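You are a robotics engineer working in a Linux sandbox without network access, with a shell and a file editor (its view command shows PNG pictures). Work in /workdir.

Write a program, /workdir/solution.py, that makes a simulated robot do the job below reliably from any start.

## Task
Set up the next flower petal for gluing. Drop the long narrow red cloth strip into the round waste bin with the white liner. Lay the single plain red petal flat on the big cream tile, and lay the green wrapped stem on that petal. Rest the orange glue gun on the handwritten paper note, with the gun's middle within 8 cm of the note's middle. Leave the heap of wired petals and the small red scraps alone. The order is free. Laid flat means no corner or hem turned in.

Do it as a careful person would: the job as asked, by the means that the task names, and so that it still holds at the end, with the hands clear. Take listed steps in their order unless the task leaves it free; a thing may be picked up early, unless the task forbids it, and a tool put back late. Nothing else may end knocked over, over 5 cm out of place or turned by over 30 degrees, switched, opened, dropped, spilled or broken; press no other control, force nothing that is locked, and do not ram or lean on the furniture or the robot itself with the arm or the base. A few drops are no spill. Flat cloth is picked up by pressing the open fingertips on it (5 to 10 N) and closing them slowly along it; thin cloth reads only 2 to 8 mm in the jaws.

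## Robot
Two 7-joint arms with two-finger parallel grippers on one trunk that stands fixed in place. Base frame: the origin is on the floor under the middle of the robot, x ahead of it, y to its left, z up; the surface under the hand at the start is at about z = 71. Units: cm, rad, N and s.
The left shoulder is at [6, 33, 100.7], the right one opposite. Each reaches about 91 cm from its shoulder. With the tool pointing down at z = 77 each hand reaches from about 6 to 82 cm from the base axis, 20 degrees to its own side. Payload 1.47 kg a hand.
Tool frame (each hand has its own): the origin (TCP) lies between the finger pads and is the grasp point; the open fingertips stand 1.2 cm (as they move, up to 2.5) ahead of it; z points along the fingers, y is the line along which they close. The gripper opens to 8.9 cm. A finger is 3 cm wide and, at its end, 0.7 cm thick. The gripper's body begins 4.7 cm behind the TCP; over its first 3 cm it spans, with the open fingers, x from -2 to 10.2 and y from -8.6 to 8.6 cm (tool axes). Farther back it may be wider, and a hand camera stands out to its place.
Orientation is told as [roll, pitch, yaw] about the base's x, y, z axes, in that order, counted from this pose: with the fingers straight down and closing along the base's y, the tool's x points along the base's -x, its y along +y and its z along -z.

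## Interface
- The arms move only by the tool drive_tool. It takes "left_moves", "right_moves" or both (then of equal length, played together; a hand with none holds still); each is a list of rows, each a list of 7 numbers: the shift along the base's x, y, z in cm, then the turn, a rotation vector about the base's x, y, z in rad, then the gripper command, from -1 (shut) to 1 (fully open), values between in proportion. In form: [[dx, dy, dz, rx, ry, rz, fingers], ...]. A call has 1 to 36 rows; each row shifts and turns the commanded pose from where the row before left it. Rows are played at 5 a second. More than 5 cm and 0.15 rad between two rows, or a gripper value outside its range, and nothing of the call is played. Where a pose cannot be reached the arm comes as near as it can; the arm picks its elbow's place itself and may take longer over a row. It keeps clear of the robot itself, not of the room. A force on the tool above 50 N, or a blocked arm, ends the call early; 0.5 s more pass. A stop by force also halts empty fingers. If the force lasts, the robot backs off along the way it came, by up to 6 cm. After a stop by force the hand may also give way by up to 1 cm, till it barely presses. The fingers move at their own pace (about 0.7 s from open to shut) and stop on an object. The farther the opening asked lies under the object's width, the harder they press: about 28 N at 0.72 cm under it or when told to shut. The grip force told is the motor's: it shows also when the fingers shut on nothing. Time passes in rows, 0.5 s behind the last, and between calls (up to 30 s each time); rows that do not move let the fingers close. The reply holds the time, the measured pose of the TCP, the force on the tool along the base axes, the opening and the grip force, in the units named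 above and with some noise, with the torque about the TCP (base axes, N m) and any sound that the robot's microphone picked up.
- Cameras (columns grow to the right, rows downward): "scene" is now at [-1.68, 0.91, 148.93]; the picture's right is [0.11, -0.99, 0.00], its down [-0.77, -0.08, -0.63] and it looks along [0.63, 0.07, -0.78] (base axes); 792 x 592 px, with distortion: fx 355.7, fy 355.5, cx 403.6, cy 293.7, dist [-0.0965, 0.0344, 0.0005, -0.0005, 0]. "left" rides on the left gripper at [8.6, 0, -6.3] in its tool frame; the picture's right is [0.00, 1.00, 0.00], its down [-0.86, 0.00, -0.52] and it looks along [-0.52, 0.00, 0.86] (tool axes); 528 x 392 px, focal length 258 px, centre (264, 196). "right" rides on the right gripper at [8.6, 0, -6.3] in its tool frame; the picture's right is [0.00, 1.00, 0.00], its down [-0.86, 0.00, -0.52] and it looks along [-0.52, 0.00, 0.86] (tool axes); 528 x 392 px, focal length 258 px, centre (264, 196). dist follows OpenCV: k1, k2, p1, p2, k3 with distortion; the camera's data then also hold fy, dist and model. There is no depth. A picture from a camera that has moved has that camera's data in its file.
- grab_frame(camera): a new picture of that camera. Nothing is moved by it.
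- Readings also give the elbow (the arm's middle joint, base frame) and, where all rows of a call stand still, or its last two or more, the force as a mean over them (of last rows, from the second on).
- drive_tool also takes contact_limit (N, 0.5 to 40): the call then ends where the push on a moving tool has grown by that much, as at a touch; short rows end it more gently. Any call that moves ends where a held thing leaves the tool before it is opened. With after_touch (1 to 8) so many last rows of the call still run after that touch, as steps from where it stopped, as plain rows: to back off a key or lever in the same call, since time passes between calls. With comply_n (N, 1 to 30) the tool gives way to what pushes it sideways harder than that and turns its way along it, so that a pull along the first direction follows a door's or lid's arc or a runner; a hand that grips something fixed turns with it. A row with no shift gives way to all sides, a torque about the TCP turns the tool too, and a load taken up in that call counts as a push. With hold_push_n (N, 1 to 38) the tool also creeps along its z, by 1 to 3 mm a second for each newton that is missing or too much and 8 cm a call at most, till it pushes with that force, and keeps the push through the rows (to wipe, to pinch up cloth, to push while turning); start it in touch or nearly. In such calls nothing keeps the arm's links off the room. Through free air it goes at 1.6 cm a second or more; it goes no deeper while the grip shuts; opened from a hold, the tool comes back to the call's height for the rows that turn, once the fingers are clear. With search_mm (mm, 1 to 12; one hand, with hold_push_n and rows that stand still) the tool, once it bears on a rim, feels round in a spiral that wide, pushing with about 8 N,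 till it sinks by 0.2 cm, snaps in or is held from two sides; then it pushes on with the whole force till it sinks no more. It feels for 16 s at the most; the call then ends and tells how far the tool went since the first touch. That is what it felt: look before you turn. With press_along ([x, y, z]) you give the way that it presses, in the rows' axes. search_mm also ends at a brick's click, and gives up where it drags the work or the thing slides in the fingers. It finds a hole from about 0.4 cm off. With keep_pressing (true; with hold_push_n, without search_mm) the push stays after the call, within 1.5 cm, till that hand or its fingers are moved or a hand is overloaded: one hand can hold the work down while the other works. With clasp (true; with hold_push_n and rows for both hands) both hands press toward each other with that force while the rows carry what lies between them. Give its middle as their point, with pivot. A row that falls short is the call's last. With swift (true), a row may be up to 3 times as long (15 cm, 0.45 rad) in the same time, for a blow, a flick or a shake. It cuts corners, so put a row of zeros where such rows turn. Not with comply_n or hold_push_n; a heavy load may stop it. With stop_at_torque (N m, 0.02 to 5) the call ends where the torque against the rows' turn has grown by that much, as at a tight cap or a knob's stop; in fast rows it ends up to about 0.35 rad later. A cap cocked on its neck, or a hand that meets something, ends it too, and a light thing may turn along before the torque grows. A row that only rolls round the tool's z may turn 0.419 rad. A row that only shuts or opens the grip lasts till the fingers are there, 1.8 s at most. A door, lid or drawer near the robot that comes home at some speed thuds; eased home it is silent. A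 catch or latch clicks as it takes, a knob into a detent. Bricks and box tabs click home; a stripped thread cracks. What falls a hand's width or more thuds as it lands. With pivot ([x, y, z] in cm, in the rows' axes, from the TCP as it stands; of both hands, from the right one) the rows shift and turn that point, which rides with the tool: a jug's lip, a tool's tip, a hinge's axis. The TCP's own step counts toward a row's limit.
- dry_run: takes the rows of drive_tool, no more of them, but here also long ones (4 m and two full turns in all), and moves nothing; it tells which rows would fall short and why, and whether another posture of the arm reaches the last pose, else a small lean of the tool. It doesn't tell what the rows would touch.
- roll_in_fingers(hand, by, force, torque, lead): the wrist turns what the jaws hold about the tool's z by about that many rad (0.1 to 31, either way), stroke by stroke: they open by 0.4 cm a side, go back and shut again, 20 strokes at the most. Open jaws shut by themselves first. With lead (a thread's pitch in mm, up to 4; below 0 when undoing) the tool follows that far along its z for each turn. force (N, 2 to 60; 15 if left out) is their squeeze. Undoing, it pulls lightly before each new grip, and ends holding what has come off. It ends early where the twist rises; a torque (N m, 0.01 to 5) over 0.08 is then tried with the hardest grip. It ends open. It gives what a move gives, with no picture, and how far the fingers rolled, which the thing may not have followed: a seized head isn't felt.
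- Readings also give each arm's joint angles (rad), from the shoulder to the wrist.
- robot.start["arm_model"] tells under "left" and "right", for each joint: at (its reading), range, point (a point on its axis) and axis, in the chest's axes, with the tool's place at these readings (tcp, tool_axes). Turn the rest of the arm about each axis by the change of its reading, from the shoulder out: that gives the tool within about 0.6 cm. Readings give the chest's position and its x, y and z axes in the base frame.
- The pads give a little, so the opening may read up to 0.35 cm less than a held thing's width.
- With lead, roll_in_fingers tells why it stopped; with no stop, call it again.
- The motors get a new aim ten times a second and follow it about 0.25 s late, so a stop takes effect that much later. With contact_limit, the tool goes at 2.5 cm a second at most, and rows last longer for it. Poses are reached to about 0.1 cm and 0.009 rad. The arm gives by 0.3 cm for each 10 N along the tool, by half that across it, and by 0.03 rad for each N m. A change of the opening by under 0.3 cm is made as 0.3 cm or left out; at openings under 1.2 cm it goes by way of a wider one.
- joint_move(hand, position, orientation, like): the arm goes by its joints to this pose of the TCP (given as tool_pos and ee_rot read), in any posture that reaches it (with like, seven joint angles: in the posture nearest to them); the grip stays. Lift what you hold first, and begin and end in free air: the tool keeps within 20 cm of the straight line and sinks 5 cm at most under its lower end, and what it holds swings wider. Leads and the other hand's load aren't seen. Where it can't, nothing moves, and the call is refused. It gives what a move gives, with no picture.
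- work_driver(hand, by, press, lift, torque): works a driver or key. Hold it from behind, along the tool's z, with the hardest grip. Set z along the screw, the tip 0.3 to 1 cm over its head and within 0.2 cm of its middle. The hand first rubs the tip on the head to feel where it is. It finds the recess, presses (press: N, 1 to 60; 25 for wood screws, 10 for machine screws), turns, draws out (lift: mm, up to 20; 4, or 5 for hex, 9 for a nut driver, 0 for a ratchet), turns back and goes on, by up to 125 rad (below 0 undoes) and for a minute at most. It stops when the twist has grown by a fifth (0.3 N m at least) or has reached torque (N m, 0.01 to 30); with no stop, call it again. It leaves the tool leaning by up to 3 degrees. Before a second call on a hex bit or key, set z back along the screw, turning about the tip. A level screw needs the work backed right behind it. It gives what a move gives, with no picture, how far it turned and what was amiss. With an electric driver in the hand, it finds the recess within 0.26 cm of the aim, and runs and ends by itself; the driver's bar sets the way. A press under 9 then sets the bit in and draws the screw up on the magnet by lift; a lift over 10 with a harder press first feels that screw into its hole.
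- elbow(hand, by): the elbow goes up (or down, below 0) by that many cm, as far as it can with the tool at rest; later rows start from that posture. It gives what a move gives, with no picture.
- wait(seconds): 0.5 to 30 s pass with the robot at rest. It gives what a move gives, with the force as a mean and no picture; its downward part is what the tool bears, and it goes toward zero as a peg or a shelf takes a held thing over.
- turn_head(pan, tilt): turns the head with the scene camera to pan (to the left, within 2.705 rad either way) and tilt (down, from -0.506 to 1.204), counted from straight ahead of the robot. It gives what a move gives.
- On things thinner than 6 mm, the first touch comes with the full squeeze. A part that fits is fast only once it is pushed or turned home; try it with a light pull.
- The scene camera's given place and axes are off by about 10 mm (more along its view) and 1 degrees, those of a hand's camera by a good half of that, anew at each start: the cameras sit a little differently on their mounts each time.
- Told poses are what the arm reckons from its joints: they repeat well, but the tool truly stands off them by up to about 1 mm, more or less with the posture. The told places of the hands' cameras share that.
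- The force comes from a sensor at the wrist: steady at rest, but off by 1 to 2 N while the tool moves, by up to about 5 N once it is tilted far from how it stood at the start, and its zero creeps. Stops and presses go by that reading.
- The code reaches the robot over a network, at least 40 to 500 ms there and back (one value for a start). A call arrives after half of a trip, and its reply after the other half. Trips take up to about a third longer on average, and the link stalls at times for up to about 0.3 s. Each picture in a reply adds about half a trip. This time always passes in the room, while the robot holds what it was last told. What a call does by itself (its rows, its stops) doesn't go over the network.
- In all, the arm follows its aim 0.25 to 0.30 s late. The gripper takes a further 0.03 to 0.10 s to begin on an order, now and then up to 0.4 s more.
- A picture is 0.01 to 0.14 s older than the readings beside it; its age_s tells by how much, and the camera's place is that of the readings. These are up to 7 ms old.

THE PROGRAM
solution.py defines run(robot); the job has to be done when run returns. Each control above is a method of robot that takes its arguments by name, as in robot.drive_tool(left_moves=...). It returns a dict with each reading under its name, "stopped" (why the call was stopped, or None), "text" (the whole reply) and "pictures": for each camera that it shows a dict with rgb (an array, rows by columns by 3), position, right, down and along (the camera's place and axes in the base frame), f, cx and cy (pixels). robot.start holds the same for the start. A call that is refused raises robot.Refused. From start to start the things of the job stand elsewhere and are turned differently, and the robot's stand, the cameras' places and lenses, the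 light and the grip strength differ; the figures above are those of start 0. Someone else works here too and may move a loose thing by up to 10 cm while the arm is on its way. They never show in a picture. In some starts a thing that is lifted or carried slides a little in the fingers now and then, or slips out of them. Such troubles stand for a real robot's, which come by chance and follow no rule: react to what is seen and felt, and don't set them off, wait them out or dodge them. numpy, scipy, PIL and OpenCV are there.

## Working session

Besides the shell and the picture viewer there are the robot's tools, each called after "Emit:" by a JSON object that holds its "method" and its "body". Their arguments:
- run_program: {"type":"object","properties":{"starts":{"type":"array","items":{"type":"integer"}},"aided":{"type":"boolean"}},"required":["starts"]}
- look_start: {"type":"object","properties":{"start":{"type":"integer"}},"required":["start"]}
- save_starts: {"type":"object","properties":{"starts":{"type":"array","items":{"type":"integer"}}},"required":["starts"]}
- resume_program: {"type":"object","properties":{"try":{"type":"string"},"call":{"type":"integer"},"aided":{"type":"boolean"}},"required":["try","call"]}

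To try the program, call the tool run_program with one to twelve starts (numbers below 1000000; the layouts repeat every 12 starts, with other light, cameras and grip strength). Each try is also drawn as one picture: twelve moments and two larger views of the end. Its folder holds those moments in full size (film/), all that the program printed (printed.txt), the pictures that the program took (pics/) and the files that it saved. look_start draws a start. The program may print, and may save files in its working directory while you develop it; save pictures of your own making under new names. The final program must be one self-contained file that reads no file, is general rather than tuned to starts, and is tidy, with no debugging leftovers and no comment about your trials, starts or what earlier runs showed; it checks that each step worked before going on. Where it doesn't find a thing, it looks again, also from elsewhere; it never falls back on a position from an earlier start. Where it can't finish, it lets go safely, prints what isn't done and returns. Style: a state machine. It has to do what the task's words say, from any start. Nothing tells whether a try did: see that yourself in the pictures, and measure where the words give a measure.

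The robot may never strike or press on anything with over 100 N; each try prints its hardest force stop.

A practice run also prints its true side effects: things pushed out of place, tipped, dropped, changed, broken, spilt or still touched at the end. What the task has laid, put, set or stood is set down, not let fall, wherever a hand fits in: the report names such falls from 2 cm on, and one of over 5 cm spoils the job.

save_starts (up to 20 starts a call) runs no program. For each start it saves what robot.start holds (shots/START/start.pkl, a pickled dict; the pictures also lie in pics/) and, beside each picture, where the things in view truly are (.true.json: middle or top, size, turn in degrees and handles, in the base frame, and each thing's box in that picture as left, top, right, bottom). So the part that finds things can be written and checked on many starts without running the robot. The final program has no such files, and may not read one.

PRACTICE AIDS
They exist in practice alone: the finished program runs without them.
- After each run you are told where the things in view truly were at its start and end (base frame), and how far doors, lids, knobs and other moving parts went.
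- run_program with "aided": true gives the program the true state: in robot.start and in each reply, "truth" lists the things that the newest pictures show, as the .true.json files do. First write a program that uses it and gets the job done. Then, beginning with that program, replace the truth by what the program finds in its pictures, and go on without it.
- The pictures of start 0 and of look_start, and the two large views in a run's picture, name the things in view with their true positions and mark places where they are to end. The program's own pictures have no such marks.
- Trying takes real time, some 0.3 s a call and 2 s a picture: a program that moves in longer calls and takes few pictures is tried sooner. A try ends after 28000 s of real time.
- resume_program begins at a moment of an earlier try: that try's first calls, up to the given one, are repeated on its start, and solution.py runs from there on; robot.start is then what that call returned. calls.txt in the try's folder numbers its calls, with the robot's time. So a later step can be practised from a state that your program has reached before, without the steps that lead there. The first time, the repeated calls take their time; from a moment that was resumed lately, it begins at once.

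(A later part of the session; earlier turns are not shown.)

```bash
cd /workdir; cat src/a_head.py src/b_see.py
```

```text
"""Set up the next flower petal for gluing.

A state machine surveys the bench with the head camera, picks the first step that is
not done, aims with a hand camera, does the step, checks it and surveys again.
The order is strip, petal, stem, glue gun. Units are cm, rad and N, in the base frame.
"""
import itertools
from collections import Counter, namedtuple

import cv2
import numpy as np
from scipy import ndimage, optimize
from scipy.spatial.transform import Rotation

# The robot.
SHOULDER = np.array([6.0, 33.0])    # the left one; the right one is opposite
UPRIGHT_REACH = 70.0                # from a shoulder, with the fingers straight down
LEANING_REACH = 84.0
NEAREST_REACH = 24.0
PLATFORM_X = 16.0                   # front edge of the plate that the arms stand on
PLATFORM_Z = 74.0
FULL_OPENING = 8.88
FINGER_WIDTH = 3.0
GAPS = {"strip": (0.06, 1.0), "petal": (0.06, 1.0), "stem": (1.5, 2.2), "gun": (2.4, 3.7)}
PARKED_JOINTS = [-0.1, -0.4, 0.0, 2.27, 0.0, 1.26, -1.68]

# The bench.
BENCH_CORNERS = (14, -62), (108, 62)
TABLE_Z = 71.0
TILE_Z = 72.7
CLEAR_Z = 88.0                      # a hand at this height is clear of everything
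TILE_SIDE = 40.0
BIN_RADIUS = 10.6
LINER_RADIUS = 9.5
BIN_MOUTH_RADIUS = 7.5

# The things, each in its own axes about its middle.
NOTE_SIZE = (20.0, 15.3)
STEM_LENGTH = 19.5
STEM_WIDTH = 2.1
STEM_AXIS = [(x, 0.0) for x in np.linspace(-0.5, 0.5, 11) * STEM_LENGTH]
PETAL_OUTLINE = [                   # x runs to the scalloped edge
    (0.3, -8.2), (-2.8, -7.2), (-8.8, -3.2), (-9.0, 0.9), (-7.4, 3.4), (-4.3, 6.3), (-1.2, 7.9),
    (1.7, 8.4), (2.8, 8.1), (4.2, 6.8), (7.6, 4.5), (8.1, 3.3), (8.1, 0.0), (7.3, -1.6),
    (7.9, -3.6), (6.3, -4.8), (5.5, -6.6), (3.4, -7.8)]
PETAL_GRIP = (3.5, 0.0)
GUN_OUTLINE = [                     # the orange shell; x runs along the barrel to the nozzle
    (-5.8, 4.0), (-5.3, 4.45), (-3.3, 4.45), (-2.75, 4.0), (-2.7, -0.8), (-2.1, -2.2),
    (0.5, -2.7), (3.7, -3.6), (3.7, -5.1), (0.5, -5.7), (-6.2, -5.7), (-6.2, -3.1),
    (-5.45, -1.7)]
GUN_STICK = [(x, -4.25) for x in np.linspace(-23.3, -6.2, 12)]
GUN_GRIP = (-4.3, 3.3)              # low on the handle, away from the trigger and the switch
GUN_MIDDLE_Z = TABLE_Z + 1.3
HANDLE_WIDTH = 3.0

STEPS = {
    "strip": "drop the strip into the bin",
    "petal": "lay the petal flat on the tile",
    "stem": "lay the stem on the petal",
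    "gun": "rest the glue gun on the note",
}
ATTEMPTS_PER_STEP = 8
MOST_SETBACKS = 25


class Setback(Exception):
    """Something went wrong that a fresh look and another attempt may mend."""


# ---------------------------------------------------------------- geometry

def heading(angle):
    return np.array([np.cos(angle), np.sin(angle)])


def bearing(vector):
    return float(np.arctan2(vector[1], vector[0]))


def turned(points, angle):
    cos, sin = np.cos(angle), np.sin(angle)
    return np.asarray(points, float) @ np.array([[cos, sin], [-sin, cos]])


def wrapped(angle, period=2 * np.pi):
    return (angle + period / 2) % period - period / 2


def distance(a, b):
    return np.linalg.norm(np.subtract(a, b), axis=-1)


def rectangle(length, width):
    return np.array([(-1, -1), (1, -1), (1, 1), (-1, 1)]) * (length / 2, width / 2)


def circle(radius, count):
    return radius * heading(np.arange(count) * 2 * np.pi / count).T


class Place(namedtuple("Place", "xy turn match", defaults=(1.0,))):
    """Where a thing lies, and how well it matched there."""

    def to_base(self, points):
        return self.xy + turned(points, self.turn)

    def to_own(self, points):
        return turned(np.subtract(points, self.xy), -self.turn)


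# ---------------------------------------------------------------- seeing

def project(picture, points):
    """Columns and rows at which a picture shows points; those behind it fall outside."""
    offset = points - picture["position"]
    depth = np.maximum(offset @ picture["along"], 0.1)
    x = np.clip(offset @ picture["right"] / depth, -4, 4)
    y = np.clip(offset @ picture["down"] / depth, -4, 4)
    if picture.get("dist") is not None:
        k1, k2, p1, p2, k3 = picture["dist"]
        r2 = x * x + y * y
        radial = 1 + r2 * (k1 + r2 * (k2 + r2 * k3))
        x, y = (x * radial + 2 * p1 * x * y + p2 * (r2 + 2 * x * x),
                y * radial + p1 * (r2 + 2 * y * y) + 2 * p2 * x * y)
    return picture["cx"] + picture["f"] * x, picture["cy"] + picture.get("fy", picture["f"]) * y


def white_balanced(rgb):
    """The picture smoothed a little, and with its greyish parts made truly grey."""
    image = cv2.GaussianBlur(np.asarray(rgb, np.float32), (0, 0), 0.6)
    sample = image[::3, ::3].reshape(-1, 3)
    top = sample.max(axis=1)
    greyish = sample[(top > 40) & (top < 245) & (sample.min(axis=1) > 0.75 * top)]
    if len(greyish) > 200:
        image /= np.median(greyish / greyish.mean(axis=1, keepdims=True), axis=0)
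    return image


class TopView:
    """A picture redrawn as a map of the plane at height z, with masks for the colours."""

    def __init__(self, picture, low, high, z, scale):
        self.picture, self.low, self.high, self.z, self.scale = picture, low, high, z, scale
        x, y = np.meshgrid(*(np.arange(a, b, 1 / scale) for a, b in zip(low, high)))
        self.grid = np.dstack([x, y])
        maps = [m.astype(np.float32) for m in project(picture, np.dstack([x, y, z + 0 * x]))]
        visible = picture.get("visible", np.ones(picture["rgb"].shape[:2], np.float32))
        self.seen = cv2.remap(visible, *maps, cv2.INTER_LINEAR) > 0.99
        self.rgb = cv2.remap(white_balanced(picture["rgb"]), *maps, cv2.INTER_LINEAR,
                             borderMode=cv2.BORDER_REPLICATE)
        r, g, b = np.moveaxis(self.rgb + 4, 2, 0)
        least, most = self.rgb.min(axis=2) + 4, self.rgb.max(axis=2) + 4
        white = np.percentile(least[self.seen], 98) if self.seen.any() else 255
        hue = (g - b) / np.maximum(r - b, 1)    # 0 for red, 1 for yellow
        self.red = self.seen & (g < 0.55 * r) & (hue < 0.14) & (r > 50)
        self.orange = self.seen & (b < 0.66 * r) & (hue > 0.18) & (hue < 0.48) & (r > 80)
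        self.green = self.seen & (g > 0.97 * r) & (g < 1.35 * r) & (b < 0.85 * g) & (g > 35)
        self.coloured = self.seen & (least < 0.76 * most)
        self.pale = self.seen & ~self.coloured & (least > 0.58 * white)
        blend = self.coloured & ~self.red & self.grown(self.red, 0.8)
        self.green |= blend & self.grown(self.green, 0.6)       # red bleeds into its neighbours

    def renewed(self, picture):
        """The same map drawn from another picture."""
        return TopView(picture, self.low, self.high, self.z, self.scale)

    def disc(self, radius):
        size = 2 * int(round(radius * self.scale)) + 1
        return cv2.getStructuringElement(cv2.MORPH_ELLIPSE, (size, size))

    def grown(self, mask, radius):
        return cv2.dilate(mask.astype(np.uint8), self.disc(radius)) > 0

    def closed(self, mask, radius):
        return ~self.grown(~self.grown(mask, radius), radius)

    def opened(self, mask, radius):
        return ~self.closed(~mask, radius)

    def area(self, mask):
        return mask.sum() / self.scale ** 2

    def depth_in(self, mask):
        """How far each point lies inside a mask."""
        return cv2.distanceTransform(mask.astype(np.uint8), cv2.DIST_L2, 5) / self.scale

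    def polygon(self, corners):
        pixels = np.round((corners - self.low) * self.scale).astype(np.int32)
        return cv2.fillPoly(np.zeros(self.seen.shape, np.uint8), [pixels], 1) > 0

    def sample(self, layer, points):
        """The values of a layer of this map at points of the base frame."""
        pixels = (np.asarray(points) - self.low) * self.scale
        return ndimage.map_coordinates(np.asarray(layer, np.float32),
                                       [pixels[..., 1], pixels[..., 0]], order=1)

    def cord(self):
        """Thin grey lines that are darker than what lies on both sides of them."""
        grey = cv2.GaussianBlur(self.rgb.max(axis=2), (0, 0), 0.12 * self.scale)
        beside = cv2.morphologyEx(grey, cv2.MORPH_CLOSE, self.disc(0.8))
        return self.seen & (grey < 0.75 * beside - 3)


class Shape:
    """An outline that is sought as a band of one colour with other colours around it."""

    SEARCH_SCALE = 4

    def __init__(self, outline, band, period, step):
        self.outline = np.array(outline, float)
        self.turns = np.arange(0, period - 1e-6, step)
        self.radius = int(np.ceil(distance(self.outline, 0).max() + band))
        axis = np.arange(-self.radius, self.radius, 0.25) + 0.125
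        points = np.dstack(np.meshgrid(axis, axis)).reshape(-1, 2)
        contour = self.outline.astype(np.float32)
        depth = np.array([cv2.pointPolygonTest(contour, tuple(p), True) for p in points])
        near = np.abs(depth) < band
        inside = depth[near] > 0
        self.points = points[near]
        self.weights = np.where(inside, 0.5 / inside.sum(), -0.5 / (~inside).sum())

    def kernel(self, turn):
        half = self.radius * self.SEARCH_SCALE
        pixels = np.round(turned(self.points, turn) * self.SEARCH_SCALE).astype(int) + half
        kernel = np.zeros((2 * half + 1, 2 * half + 1), np.float32)
        np.add.at(kernel, (pixels[:, 1], pixels[:, 0]), self.weights)
        return kernel

    def search(self, view, evidence):
        """The best [x, y, turn] on a coarse grid."""
        stride = view.scale // self.SEARCH_SCALE
        coarse = evidence[::stride, ::stride]
        found = []
        for turn in self.turns:
            scores = cv2.filter2D(coarse, -1, self.kernel(turn), borderType=cv2.BORDER_CONSTANT)
            _, score, _, pixel = cv2.minMaxLoc(scores)
            found.append((score, *(view.low + np.array(pixel) / self.SEARCH_SCALE), turn))
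        return np.array(max(found)[1:])

    def fit(self, view, mask, least_match, unknown=False):
        """The best place for the outline on a mask, or None; unknown parts count neither way."""
        known = view.seen & ~np.asarray(unknown)
        sharp = np.float32(known * (2.0 * mask - 1))
        soft = cv2.GaussianBlur(sharp, (0, 0), 0.2 * view.scale)

        def points_at(pose):
            return pose[:2] + turned(self.points, pose[2])

        first = self.search(view, soft)
        simplex = first + np.vstack([np.zeros(3), np.diag([0.4, 0.4, 0.04])])
        pose = optimize.minimize(lambda p: -self.weights @ view.sample(soft, points_at(p)), first,
                                 method="Nelder-Mead",
                                 options={"initial_simplex": simplex, "xatol": 0.003}).x
        known_share = np.abs(self.weights) @ view.sample(known, points_at(pose))
        match = self.weights @ view.sample(sharp, points_at(pose)) / max(known_share, 0.4)
        return Place(pose[:2], wrapped(pose[2]), match) if match >= least_match else None


GUN = Shape(GUN_OUTLINE, 1.2, 2 * np.pi, 0.12)
PETAL = Shape(PETAL_OUTLINE, 1.2, 2 * np.pi, 0.15)
STEM = Shape(rectangle(STEM_LENGTH, STEM_WIDTH), 1.0, np.pi, 0.07)
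NOTE = Shape(rectangle(*NOTE_SIZE), 1.8, np.pi, 0.1)
TILE = Shape(rectangle(TILE_SIDE, TILE_SIDE), 3.5, np.pi / 2, 0.08)
LINER = Shape(circle(LINER_RADIUS, 24), 2.5, 0.1, 0.1)

Patch = namedtuple("Patch", "mask points area length breadth width")


def patches(view, mask):
    """The larger patches of a mask, bridged where a cord might cross them."""
    labels, count = ndimage.label(view.grown(mask, 0.5))
    for label in range(1, count + 1):
        own = mask & (labels == label)
        if view.area(own) > 7:
            points = view.grid[own]
            breadth, length = sorted(cv2.minAreaRect(points.astype(np.float32))[1])
            width = 2 * view.depth_in(view.closed(own, 0.5)).max()
            yield Patch(own, points, view.area(own), length, breadth, width)


def find_gun(view):
    return GUN.fit(view, ndimage.binary_fill_holes(view.closed(view.orange, 0.3)), 0.55)


def find_stem(view):
    return STEM.fit(view, view.green, 0.52, unknown=view.cord() & ~view.green)


def find_tile(view):
    return TILE.fit(view, view.pale, 0.5, unknown=view.red | view.green)


def find_bin(view):
    """The bin: a pale disc that, unlike the note, has no corners."""
    return LINER.fit(view, view.closed(view.opened(view.pale, 0.15), 1.2), 0.6)


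def find_note(view):
    paper = view.opened(view.closed(view.pale, 0.4), 0.7)
    return NOTE.fit(view, paper, 0.58, unknown=view.grown(view.orange, 0.8))


def find_petal(view, ignored=False):
    """The plain petal, flat or not: a broad red patch; a larger one has to show its outline."""
    stem = view.grown(view.green, 0.5)
    red = (view.red | stem & view.closed(view.red, 2.5)) & ~np.asarray(ignored)
    places = [PETAL.fit(view, patch.mask, 0.2 if patch.area < 260 else 0.65, unknown=stem)
              for patch in patches(view, red) if patch.area > 70 and patch.width > 5]
    return max(filter(None, places), key=lambda place: place.match, default=None)


def find_whole_strip(view, mask):
    """The patch of a strip that lies stretched out, as no cluster of scraps does."""
    slim = [p for p in patches(view, mask) if 13 < p.length < 22 and p.breadth < 4 and p.width < 2.1]
    return min(slim, key=lambda patch: patch.area / patch.length ** 2, default=None)


def narrow_patches(view, mask):
    """Patches that could be the strip, also when it is bent or folded."""
    return [p for p in patches(view, mask) if p.area < 36 and p.length > 5.5 and p.width < 4]


def grip_on_strip(patch, shoulder):
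    """A place on the strip a little way in from its nearer end, turned along the strip."""
    ranges = distance(patch.points, shoulder)
    end = patch.points[ranges.argmin()]
    off_mark = np.abs(distance(patch.points, end) - min(3.8, patch.length / 2))
    seed = patch.points[(off_mark + 0.01 * ranges).argmin()]
    around = patch.points[distance(patch.points, seed) < 2.5]
    middle = around.mean(axis=0)
    return Place(middle, bearing(np.linalg.svd(around - middle, full_matrices=False)[2][0]))


def changed_share(before, after, colour, middle):
    """The share of a coloured thing near a point that is not where it was."""
    common = before.seen & after.seen & (distance(before.grid, middle) < 11)
    if colour != "green":
        common &= ~after.grown(after.green, 0.8)
    old, new = getattr(before, colour), getattr(after, colour)
    changed = (old & ~after.grown(new, 0.9)) | (new & ~before.grown(old, 0.9))
    return before.area(changed & common) / max(before.area(old & common), 4.0)


def petal_fault(view, petal):
    """What is amiss with the way the petal lies on the tile, or None."""
    outline = view.polygon(petal.to_base(PETAL.outline))
    free = view.seen & ~view.grown(view.green, 1.0)
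    if view.area(free & ~view.red & (view.depth_in(outline) > 0.8)) > 1.5:
        return "the petal does not lie flat"
    outside = view.depth_in(~(outline | view.red & view.grown(outline, 1.0)))
    margin = free & (outside > 0.4) & (outside < 1.0)
    on_wood, on_tile = view.area(margin & view.coloured), view.area(margin & view.pale)
    if on_wood > 0.1 * view.area(margin) or on_tile < 0.3 * view.area(margin):
        return "the petal is not wholly on the tile"
    return None
```

```bash
cd /workdir; cat src/c_arm.py
```

```text
# ---------------------------------------------------------------- moving

def fingertip_lead(opening):
    """How far the fingertips stand ahead of the TCP."""
    return np.sqrt(5.5 ** 2 - (opening / 2 - 0.894) ** 2) - 3.0


def attitude(yaw, lean):
    """The hand's turn from pointing down; it leans about the line along which it closes."""
    return Rotation.from_euler("xyz", [0, lean, yaw])


def grip_command(opening):
    return float(np.clip(2 * opening / FULL_OPENING - 1, -1, 1))


class Arm:
    """One arm with its gripper and camera."""

    def __init__(self, robot, side):
        self.robot, self.side = robot, side
        self.sign = 1 if side == "left" else -1
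        self.shoulder = SHOULDER * (1, self.sign)
        self.reply = robot.start
        self.yaw = self.reading("ee_rot")[2]    # counted on through whole turns
        self.opening = FULL_OPENING
        self.camera_shift = np.zeros(2)         # where the camera truly sits, in the hand's axes
        self.taken_at = None                    # position, yaw and lean at which its load was taken
        self.parked = False

    def reading(self, name):
        return np.array(self.reply[f"{self.side}_{name}"], float)

    @property
    def position(self):
        return self.reading("tool_pos")

    @property
    def lean(self):
        return self.reading("ee_rot")[1]

    @property
    def gap(self):
        return float(self.reading("finger_gap"))

    def range_to(self, xy):
        return distance(xy, self.shoulder)

    def middle_yaw(self, xy):
        """The middle of the wrist's range there, with the camera on the far side."""
        return bearing(xy - self.shoulder) + self.sign * np.pi

    def yaw_across(self, xy, direction):
        """The handiest yaw at which the fingers close across a direction."""
        return self.middle_yaw(xy) + wrapped(direction - self.middle_yaw(xy), np.pi)

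    def stance(self, place, reach=UPRIGHT_REACH):
        """Yaw and lean for closing across a place's turn, as nearly as the arm reaches it."""
        yaw, middle = self.yaw_across(place.xy, place.turn), self.middle_yaw(place.xy)
        beyond = self.range_to(place.xy) - reach
        if beyond <= 0:
            return yaw, 0.0
        return middle + np.clip(yaw - middle, -0.2, 0.2), min((beyond + 2) / 22, 0.8)

    def play(self, rows, **options):
        """Play rows; tells why they were stopped, if they were."""
        self.parked = False
        for first in range(0, len(rows), 20):
            moves = [[float(value) for value in row] for row in rows[first:first + 20]]
            self.reply = self.robot.drive_tool(**{f"{self.side}_moves": moves}, **options)
            self.yaw += wrapped(self.reading("ee_rot")[2] - self.yaw)
            if self.reply["stopped"]:
                return self.reply["stopped"]
        return None

    def rows_to(self, goal, yaw, lean, pace):
        shift = np.asarray(goal) - self.position
        swing = np.hypot(yaw - self.yaw, lean - self.lean)
        count = int(np.ceil(max(np.linalg.norm(shift) / pace, swing / min(0.13, pace / 22), 1)))
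        poses = [Rotation.from_euler("xyz", self.reading("ee_rot"))]
        poses += [attitude(*angles) for angles
                  in np.linspace((self.yaw, self.lean), (yaw, lean), count + 1)[1:]]
        return [[*shift / count, *(after * before.inv()).as_rotvec(), grip_command(self.opening)]
                for before, after in zip(poses, poses[1:])]

    def move(self, goal, yaw=None, lean=None, pace=4.0, **options):
        """Go straight to a pose, pace cm to a row; anything short of it is a setback."""
        yaw = self.yaw if yaw is None else yaw
        lean = self.lean if lean is None else lean
        stopped = self.play(self.rows_to(goal, yaw, lean, pace), **options)
        if stopped or distance(self.position, goal) > 1.2 or abs(self.yaw - yaw) > 0.1:
            raise Setback(f"the {self.side} hand did not arrive ({stopped or 'out of reach'})")

    def rise_to(self, z, pace=2.0):
        """Go up; at full stretch the hand has to draw in as it does."""
        xy, climb = self.position[:2], z - self.position[2]
        stretch = self.range_to(xy) - UPRIGHT_REACH - 20 * self.lean
        if climb > 0.5:
            inward = np.clip(stretch + 1, 0, climb / 4) * heading(self.middle_yaw(xy))
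            self.move([*xy + inward, z], pace=pace)

    def feel_down_to(self, z, pace=0.15):
        """Sink until something is touched; tells whether it was."""
        rows = self.rows_to([*self.position[:2], z], self.yaw, self.lean, 4.0)
        row = np.sum(rows, axis=0)
        count = int(np.ceil(abs(row[2]) / pace)) + 1
        return bool(self.play([[*row[:6] / count, rows[0][6]]] * count, contact_limit=3))

    def work_fingers(self, openings, push=None):
        """Take the fingers through some openings, if need be pressing down meanwhile."""
        options = {"hold_push_n": push, "press_along": [0, 0, -1]} if push else {}
        self.opening = openings[-1]
        self.play([[0] * 6 + [grip_command(opening)] for opening in openings], **options)

    def park(self):
        """Wait high up at the side, out of the head camera's way."""
        if self.parked:
            return
        goal, yaw = [42.0, 37.0 * self.sign, 102.0], self.sign * np.pi / 2
        try:
            self.reply = self.robot.joint_move(hand=self.side, position=goal,
                                               orientation=[0, 0, yaw], like=PARKED_JOINTS)
            self.yaw = yaw
        except self.robot.Refused:
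            self.move(goal, yaw, 0.0)
        self.parked = True

    def point_at(self, xy, z, yaw, lean=0.0, back=17.5):
        """Stand back from a point along the fingers, so that the camera has it well in view."""
        self.move([*xy, z] + attitude(yaw, lean).apply([0, 0, back]), yaw, lean)

    def picture(self):
        """A picture of the hand camera, with its place corrected and the fingers marked."""
        picture = dict(self.robot.grab_frame(camera=self.side)["pictures"][self.side])
        hand = Rotation.from_euler("xyz", self.reading("ee_rot"))
        picture["visible"] = np.ones(picture["rgb"].shape[:2], np.float32)
        for side in (1, -1):
            box = itertools.product((-2.2, 2.2), (side * (self.gap / 2 - 0.6), side * 9.0),
                                    (4.0, -fingertip_lead(self.gap) - 0.5))
            pixels = np.column_stack(project(picture, self.position + hand.apply(list(box))))
            cv2.fillConvexPoly(picture["visible"], cv2.convexHull(pixels.astype(np.int32)), 0)
        picture["position"] = picture["position"] + hand.apply([*self.camera_shift, 0])
        return picture

    def look(self, xy, z, radius=23):
        return TopView(self.picture(), xy - radius, xy + radius, z, 8)

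    def note_grasp(self):
        self.taken_at = self.position, self.yaw, self.lean

    def check_load(self, name):
        least, most = GAPS[name]
        if not least < self.gap < most:
            raise Setback(f"the fingers do not hold the {name} alone (gap {self.gap} cm)")

    def pinch(self, xy, z, yaw, lean):
        """Press the open fingertips on cloth and close them slowly along it."""
        edge = FINGER_WIDTH / 2 if lean else 0.0
        goal = [*xy, z] - attitude(yaw, lean).apply([edge, 0, -fingertip_lead(self.opening)])
        self.move(goal + (0, 0, 1.2), yaw, lean, pace=1.0, contact_limit=8)
        if not self.feel_down_to(goal[2] - 2.5):
            raise Setback("the fingers felt no surface under the cloth")
        self.work_fingers([self.opening] * 6, push=7)
        self.work_fingers([*np.arange(self.opening - 0.4, 1.1, -0.4), 0, 0, 0], push=7)
        self.note_grasp()

    def grasp(self, xy, z, width):
        """Come down round something rigid, with the fingertips at height z, and take it."""
        goal = z + fingertip_lead(width)
        self.move([*xy, goal + 3.0], pace=1.0, contact_limit=6)
        if self.feel_down_to(goal, pace=0.3) and self.position[2] > goal + 0.6:
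            raise Setback("the fingers came down on something")
        self.work_fingers([width + 0.9, width + 0.4, 0, 0])
        self.note_grasp()

    def slide_sheet(self, start, end):
        """Press the fingertips on a sheet on the table and take it along; turns are yaws."""
        z = TABLE_Z + fingertip_lead(self.opening)
        self.move([*start.xy, z + 3.5], start.turn, 0.0, pace=1.5, contact_limit=6)
        if not self.feel_down_to(z - 1.0, pace=0.3) or self.position[2] > z + 0.4:
            raise Setback("the fingers did not come down on bare paper")
        self.work_fingers([self.opening] * 5, push=9)
        rows = self.rows_to([*end.xy, self.position[2]], end.turn, 0.0, 0.6)
        if self.play(rows, hold_push_n=9):
            raise Setback("the fingers could not slide the sheet")
        self.opening += 0.6                     # or the sheet counts as a load that is lost
        self.play(self.rows_to(self.position + (0, 0, 1.5), self.yaw, 0.0, 0.5))
        self.rise_to(z + 5.0, pace=1.0)

    def set_down(self, lowest):
        """Lower the load until it bears, and only then let go."""
        self.feel_down_to(lowest)
        if self.gap < 1.2:      # opening under a light push smooths the pinched fold out
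            self.work_fingers([0] * 5, push=4)
            self.work_fingers(np.arange(1.3, 4.5, 0.4), push=4)
        else:
            self.work_fingers([self.gap + step for step in (0.4, 0.8, 1.4, 2.0, 2.0)])
        self.taken_at = None
        self.rise_to(self.position[2] + 3.0, pace=1.0)

    def put_back(self):
        """Return any load to where it was taken, and lift the open hand clear."""
        if self.taken_at is not None and self.gap > 0.06:
            (x, y, z), yaw, lean = self.taken_at
            self.move([x, y, max(self.position[2], z)], yaw, lean, pace=1.5, contact_limit=15)
            self.set_down(z - 1.0)
        self.taken_at = None
        self.rise_to(CLEAR_Z)
        if self.opening < 3.0:
            self.work_fingers([4.0])
```

```bash
cd /workdir; sed -n 1,330p src/d_job.py
```

```text
# ---------------------------------------------------------------- planning

FINDERS = {"bin": find_bin, "note": find_note, "gun": find_gun,
           "tile": find_tile, "petal": find_petal, "stem": find_stem}
NEEDS = {"strip": ("strip", "bin"), "petal": ("petal", "tile"),
         "stem": ("stem", "petal", "tile"), "gun": ("gun", "note")}


def tile_margin(tile, points):
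    """How far points lie inside the tile's edge."""
    return TILE_SIDE / 2 - np.abs(tile.to_own(points)).max(axis=-1)


def has_strayed(note, home, most_shift=3.0, most_turn=0.3):
    return (distance(note.xy, home.xy) > most_shift
            or abs(wrapped(note.turn - home.turn, np.pi)) > most_turn)


def carried_along(thing, support, goal):
    """Where a thing comes to lie when the sheet under it is slid to a goal."""
    turn = wrapped(goal.turn - support.turn, np.pi)
    return Place(goal.xy + turned(thing.xy - support.xy, turn), thing.turn + turn)


def slack_turn(gun, xy):
    """The gun's turn at another place that leaves its cord untwisted.

    The stiff cord comes from behind the bench and turns the gun back if it is set down in
    another way than by a swing about the plug.
    """
    plug = np.array([BENCH_CORNERS[1][0], 0.0])
    return gun.turn + wrapped(bearing(xy - plug) - bearing(gun.xy - plug))


def awkwardness(arm, gun, rest, room):
    """What speaks against a place for the gun: twist, tight room and the arm's reach."""
    twist = rest.turn - slack_turn(gun, rest.xy)
    parts = np.vstack([GUN_OUTLINE, GUN_STICK])
    nearest_x = np.array([Place(rest.xy, rest.turn - share * twist).to_base(parts)[:, 0].min()
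                          for share in (0.0, 0.5, 1.0)])
    stretch = arm.range_to(rest.to_base(GUN_GRIP))
    return (8 * abs(twist) + np.maximum(0, PLATFORM_X + 3.5 - nearest_x).sum()
            + 2 * max(0, 2 - room(rest.to_base(parts)).min())
            + 5 * max(0, NEAREST_REACH - stretch, stretch - UPRIGHT_REACH))


def plan_gun(arm, gun, note, home, room):
    """A place for the gun on the note that is also good once a strayed note is home again."""
    options = []
    for offset in np.vstack([(0, 0), circle(2.0, 8), circle(3.5, 16), circle(5.0, 16)]):
        xy = note.xy + offset
        for twist in np.radians(np.arange(-60, 61, 5)):
            rest = Place(xy, slack_turn(gun, xy) + twist)
            cost = 0.12 * offset @ offset + 0.3 * distance(xy, gun.xy)
            cost += awkwardness(arm, gun, rest, room)
            if has_strayed(note, home):
                cost += 0.5 * awkwardness(arm, gun, carried_along(rest, note, home), room)
            options.append((cost, rest))
    return min(options, key=lambda option: option[0])[1]


def plan_return(arm, gun, note, home, room):
    """Where to slide the note: home or nearly, and so that the gun on it lies well."""
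    def cost(goal):
        return (0.6 * distance(goal.xy, home.xy) ** 2 + 60 * (goal.turn - home.turn) ** 2
                + awkwardness(arm, gun, carried_along(gun, note, goal), room))

    offsets = np.vstack([(0, 0), circle(1.0, 8), circle(2.0, 12)])
    return min((Place(home.xy + offset, home.turn + turn) for offset in offsets
                for turn in np.linspace(-0.15, 0.15, 7)), key=cost)


def plan_press(arm, view, gun, note, goal):
    """A place and an opening at which both fingertips find bare paper, wide apart by the gun."""
    covered = view.opened(~view.pale, 0.15) | view.polygon(gun.to_base(GUN_STICK))
    bare = view.depth_in(view.polygon(note.to_base(NOTE.outline)) & ~view.grown(covered, 0.6))
    spots = note.to_base(list(itertools.product(*(np.arange(-s / 2, s / 2, 0.5) for s in NOTE_SIZE))))
    ends = goal.xy + turned(spots - note.xy, wrapped(goal.turn - note.turn, np.pi))
    spots = spots[np.minimum(arm.range_to(spots), arm.range_to(ends)) > NEAREST_REACH]
    options = []
    for turn, opening in itertools.product(np.arange(0, np.pi, 0.2), (2.0, 4.0, 6.0, 8.0)):
        tips = turned([*rectangle(FINGER_WIDTH, opening + 0.7), *rectangle(0, opening + 0.7)], turn)
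        margins = view.sample(bare, spots[:, None] + tips).min(axis=1)
        options += [(opening + 3 * min(margin, 1.5) - distance(spot, gun.xy), Place(spot, turn), opening)
                    for spot, margin in zip(spots, margins) if margin > 0.5]
    if not options:
        raise Setback("there is no bare paper to press on")
    return max(options, key=lambda option: option[0])[1:]


def plan_petal(arm, tile, room):
    """The place in reach that leaves the petal the most room on the tile."""
    axis = np.arange(-10, 10.1, 0.5)
    spots = tile.to_base(list(itertools.product(axis, axis)))
    clearance = np.minimum(tile_margin(tile, spots), room(spots))
    beyond = np.maximum(arm.range_to(spots) - (UPRIGHT_REACH - 0.5), 0)
    xy = spots[(np.minimum(clearance, 14) - 5 * beyond - 0.02 * arm.range_to(spots)).argmax()]
    outward = bearing(xy - arm.shoulder)
    for swing in (0.0, 0.8, 1.2, 1.6):
        place = Place(xy, outward + swing)
        if arm.range_to(place.to_base(PETAL_GRIP)) <= UPRIGHT_REACH:
            break
    return place


def best_grip(view, blocked, opening, options, misses):
    """Of (grip, cost) options, the one with the most room for the fingers as they close.

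    Places where a grip has come up wrong before are shunned.
    """
    clearance = np.minimum(view.depth_in(~blocked), 2.0)
    sweep = list(itertools.product(np.linspace(-1, 1, 5) * FINGER_WIDTH / 2,
                                   np.linspace(-1, 1, 13) * (opening / 2 + 0.7)))

    def merit(option):
        grip, cost = option
        room = view.sample(clearance, grip.to_base(sweep))
        return room.min() + room.mean() - cost - sum(distance(grip.xy, xy) < 2.5 for xy in misses)

    return max(options, key=merit)[0]


def plan_petal_grip(arm, view, petal, misses):
    """Where to pinch the petal: on bare cloth, and best a little toward its scalloped edge."""
    spots = petal.to_base(list(itertools.product(np.arange(-3.5, 4.6), np.arange(-4, 4.1))))
    costs = (0.3 * distance(spots, petal.to_base(PETAL_GRIP))
             + np.maximum(arm.range_to(spots) - UPRIGHT_REACH - 1, 0) / 2)
    options = [(Place(spot, petal.turn), cost) for spot, cost in zip(spots, costs)]
    return best_grip(view, ~view.red, arm.opening, options, misses)


def plan_stem_grip(arm, view, stem, misses):
    """Where to take the stem clear of the cord, and how far to draw it out from under it."""
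    along, across = np.moveaxis(stem.to_own(view.grid), 2, 0)
    shadow = np.abs(np.abs(across) - 1.3) < 0.6     # along its sides, and much like the cord
    cord = view.opened(view.cord() & ~view.green, 0.13) & ~shadow
    crossings = along[cord & (np.abs(across) < 0.4) & (np.abs(along) < STEM_LENGTH / 2 - 0.6)]
    first, last = (crossings.min(), crossings.max()) if crossings.size else (0, 0)
    options = [(Place(stem.to_base((x, 0)), stem.turn), 0.15 * abs(x) + 3 * (first < x < last))
               for x in np.arange(-6.5, 6.6, 0.5)]
    grip = best_grip(view, cord, arm.opening, options, misses)
    if crossings.size == 0:
        return grip, 0.0
    if stem.to_own(grip.xy)[0] < first:
        return grip, first - STEM_LENGTH / 2 - 3.0
    return grip, last + STEM_LENGTH / 2 + 3.0


def plan_release(arm, stem, hand, goal):
    """Where the hand that holds the stem lets go, to leave it on a goal either way round."""
    options = []
    for turn in goal.turn + np.array([0, np.pi]):
        spot = Place(goal.xy, turn).to_base(stem.to_own(hand.xy))
        middle = arm.middle_yaw(spot)
        swing = wrapped(hand.turn + turn - stem.turn - middle)
        beyond = max(arm.range_to(spot) - UPRIGHT_REACH, 0)
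        cost = 2 * beyond + abs(swing) + 10 * (abs(swing) > 2.8)
        options.append((cost, Place(spot + beyond * heading(middle), middle + swing)))
    return min(options, key=lambda option: option[0])[1]


def plan_stem_aside(view, tile):
    """A free place for the stem on the table in front of the tile."""
    clearance = view.depth_in(~(view.coloured | view.pale | view.cord()))
    spots = tile.xy + list(itertools.product(np.arange(-46, -33, 2), np.arange(-20, 13, 2)))
    places = [Place(spot, turn) for spot in spots for turn in (0.0, np.pi / 2)]
    return max(places, key=lambda place: view.sample(clearance, place.to_base(STEM_AXIS)).min())


# ---------------------------------------------------------------- the job

class Job:
    """The state machine. Each state is a method that returns the next one."""

    def __init__(self, robot):
        self.robot = robot
        self.left, self.right = Arm(robot, "left"), Arm(robot, "right")
        self.done = set()
        self.attempts = Counter()
        self.setbacks = 0
        self.overview = None        # the head camera's last map of the bench
        self.places = {}            # where that survey found the things
        self.clutter = None         # the heap and the scraps, on that map
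        self.tried_grips = {"petal": [], "stem": []}
        self.strip_let_go = False
        self.note_home = None       # where the note lay before the gun was first moved
        self.goal = None            # where the thing in hand is to go
        self.goal_view = None       # how that place looked beforehand
        self.release = None         # where, and at what yaw, the hand is to let go of it

    def run(self):
        state = self.survey
        while state is not None:
            try:
                state = state()
            except (Setback, self.robot.Refused) as trouble:
                print(f"Setback in {state.__name__}: {trouble}")
                self.setbacks += 1
                state = self.recover if self.setbacks <= MOST_SETBACKS else self.finish

    # ------------------------------------------------------------ looking

    def head_view(self, pan):
        self.robot.turn_head(pan=pan, tilt=0.95)
        picture = self.robot.grab_frame(camera="scene")["pictures"]["scene"]
        return TopView(picture, *BENCH_CORNERS, TABLE_Z + 1.0, 4)

    def other_views(self):
        """The bench as it looks from elsewhere."""
        yield self.head_view(0.4)
        yield self.head_view(-0.4)
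        for arm in (self.left, self.right):
            xy = np.array([52.0, 15.0 * arm.sign])
            arm.point_at(xy, TABLE_Z, arm.middle_yaw(xy), 0.2, back=36.0)
            picture = arm.picture()
            arm.park()
            yield self.overview.renewed(picture)

    def find_strip(self, view, clutter):
        """Where to take the strip: it is known by its shape, or as red that is out of place."""
        red = view.red
        if "bin" in self.places:
            red = red & (distance(view.grid, self.places["bin"].xy) > BIN_MOUTH_RADIUS)
        patch = find_whole_strip(view, red)
        if patch is None and clutter.any():
            patch = max(narrow_patches(view, red & ~clutter), key=lambda p: p.area, default=None)
        return patch and grip_on_strip(patch, self.right.shoulder)

    def locate(self, view, names, clutter=None):
        clutter = np.zeros_like(view.seen) if clutter is None else clutter
        finders = {**FINDERS, "strip": lambda view: self.find_strip(view, clutter),
                   "petal": lambda view: find_petal(view, clutter)}
        for name in names:
            place = finders[name](view)
            if place is not None:
                self.places[name] = place

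    def note_clutter(self):
        """Remember the red cloth that is neither the strip nor the petal."""
        view = self.overview
        strip = find_whole_strip(view, view.red)
        if self.clutter is None and strip and "petal" in self.places:
            petal = view.polygon(self.places["petal"].to_base(PETAL.outline))
            self.clutter = view.grown(view.red & ~strip.mask & ~view.grown(petal, 1.5), 1.0)

    def surface_z(self, xy):
        tile = self.places.get("tile")
        return TILE_Z if tile and tile_margin(tile, xy) > -4 else TABLE_Z

    def identify(self, view, name, near):
        if name == "petal":                     # the heap is as red, but lies farther off
            place = find_petal(view, distance(view.grid, near) > 17)
        else:
            place = FINDERS[name](view)
        if place is None or distance(place.xy, near) > 12:
            raise Setback(f"the {name} is not where it was")
        return place

    def sight(self, arm, name, near, z, yaw, lean=0.0):
        """Find a thing with a hand camera; returns its place and the view."""
        arm.point_at(near, z, yaw, lean)
        view = arm.look(near, z)
        return self.identify(view, name, near), view

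    def aim(self, arm, name, near, z):
        """Find a thing from straight above, and look again if it lies off to one side."""
        for _ in range(2):
            yaw, lean = arm.stance(Place(near, bearing(near - arm.shoulder)), UPRIGHT_REACH - 3)
            place, view = self.sight(arm, name, near, z, yaw, lean)
            if distance(place.xy, near) < 3.5:
                break
            near = place.xy
        return place, view

    def aim_twice(self, arm, name, near, z):
        """Find a thing from opposite sides, which also tells where the camera truly sits."""
        yaw = arm.middle_yaw(near) - arm.sign * np.pi / 2
        first, _ = self.sight(arm, name, near, z, yaw)
        second, view = self.sight(arm, name, first.xy, z, yaw + arm.sign * np.pi)
        error = turned((second.xy - first.xy) / 2, -arm.yaw)
        if distance(arm.camera_shift, error) > 1.6:
            raise Setback(f"the {name} moved between two looks")
        arm.camera_shift = arm.camera_shift - error
        shifted = view.picture["position"] + (*(first.xy - second.xy) / 2, 0)
        view = view.renewed({**view.picture, "position": shifted})
        return second._replace(xy=(first.xy + second.xy) / 2), view

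    def confirm(self, arm, name, colour, xy, before):
        """From close by, make sure that a thing still lies as it did in an earlier view."""
        if changed_share(before, before.renewed(arm.picture()), colour, xy) > 0.12:
            raise Setback(f"the {name} has moved")

    def room_around(self, blocked, name, place):
        """The clearance at points, from the overview brought into line with a closer look."""
        clearance = self.overview.depth_in(~blocked)
        shift = self.places[name].xy - place.xy
        return lambda points: self.overview.sample(clearance, points + shift)

    # ------------------------------------------------------------ choosing

    def survey(self):
        self.left.park()
        self.right.park()
        self.overview = self.head_view(0.0)
        self.places = {}
        self.locate(self.overview, [*FINDERS, "strip"], self.clutter)
        self.note_clutter()
        wanted = {name for step in STEPS if step not in self.done for name in NEEDS[step]}
        views = self.other_views()
        while wanted - set(self.places) and (view := next(views, None)):
            self.locate(view, wanted - set(self.places))
        if self.strip_let_go and "strip" not in self.places:
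            self.done.add("strip")              # let go over the bin, and nowhere else to be seen
        self.reopen_disturbed()
        return self.choose

    def reopen_disturbed(self):
        """Take steps up again whose result no longer holds."""
        gun, note, tile, petal, stem = map(self.places.get,
                                           ("gun", "note", "tile", "petal", "stem"))
        if gun and note and distance(gun.xy, note.xy) > 7.5:
            self.done.discard("gun")
        if petal and tile and tile_margin(tile, petal.to_base(PETAL.outline)).min() < -1.5:
            self.done -= {"petal", "stem"}
        if stem and petal and distance(stem.xy, petal.xy) > 6.0:
            self.done.discard("stem")

    def stem_in_the_way(self):
        """Whether the stem lies on the tile or on the petal before the petal is laid."""
        if "stem" not in self.places:
```

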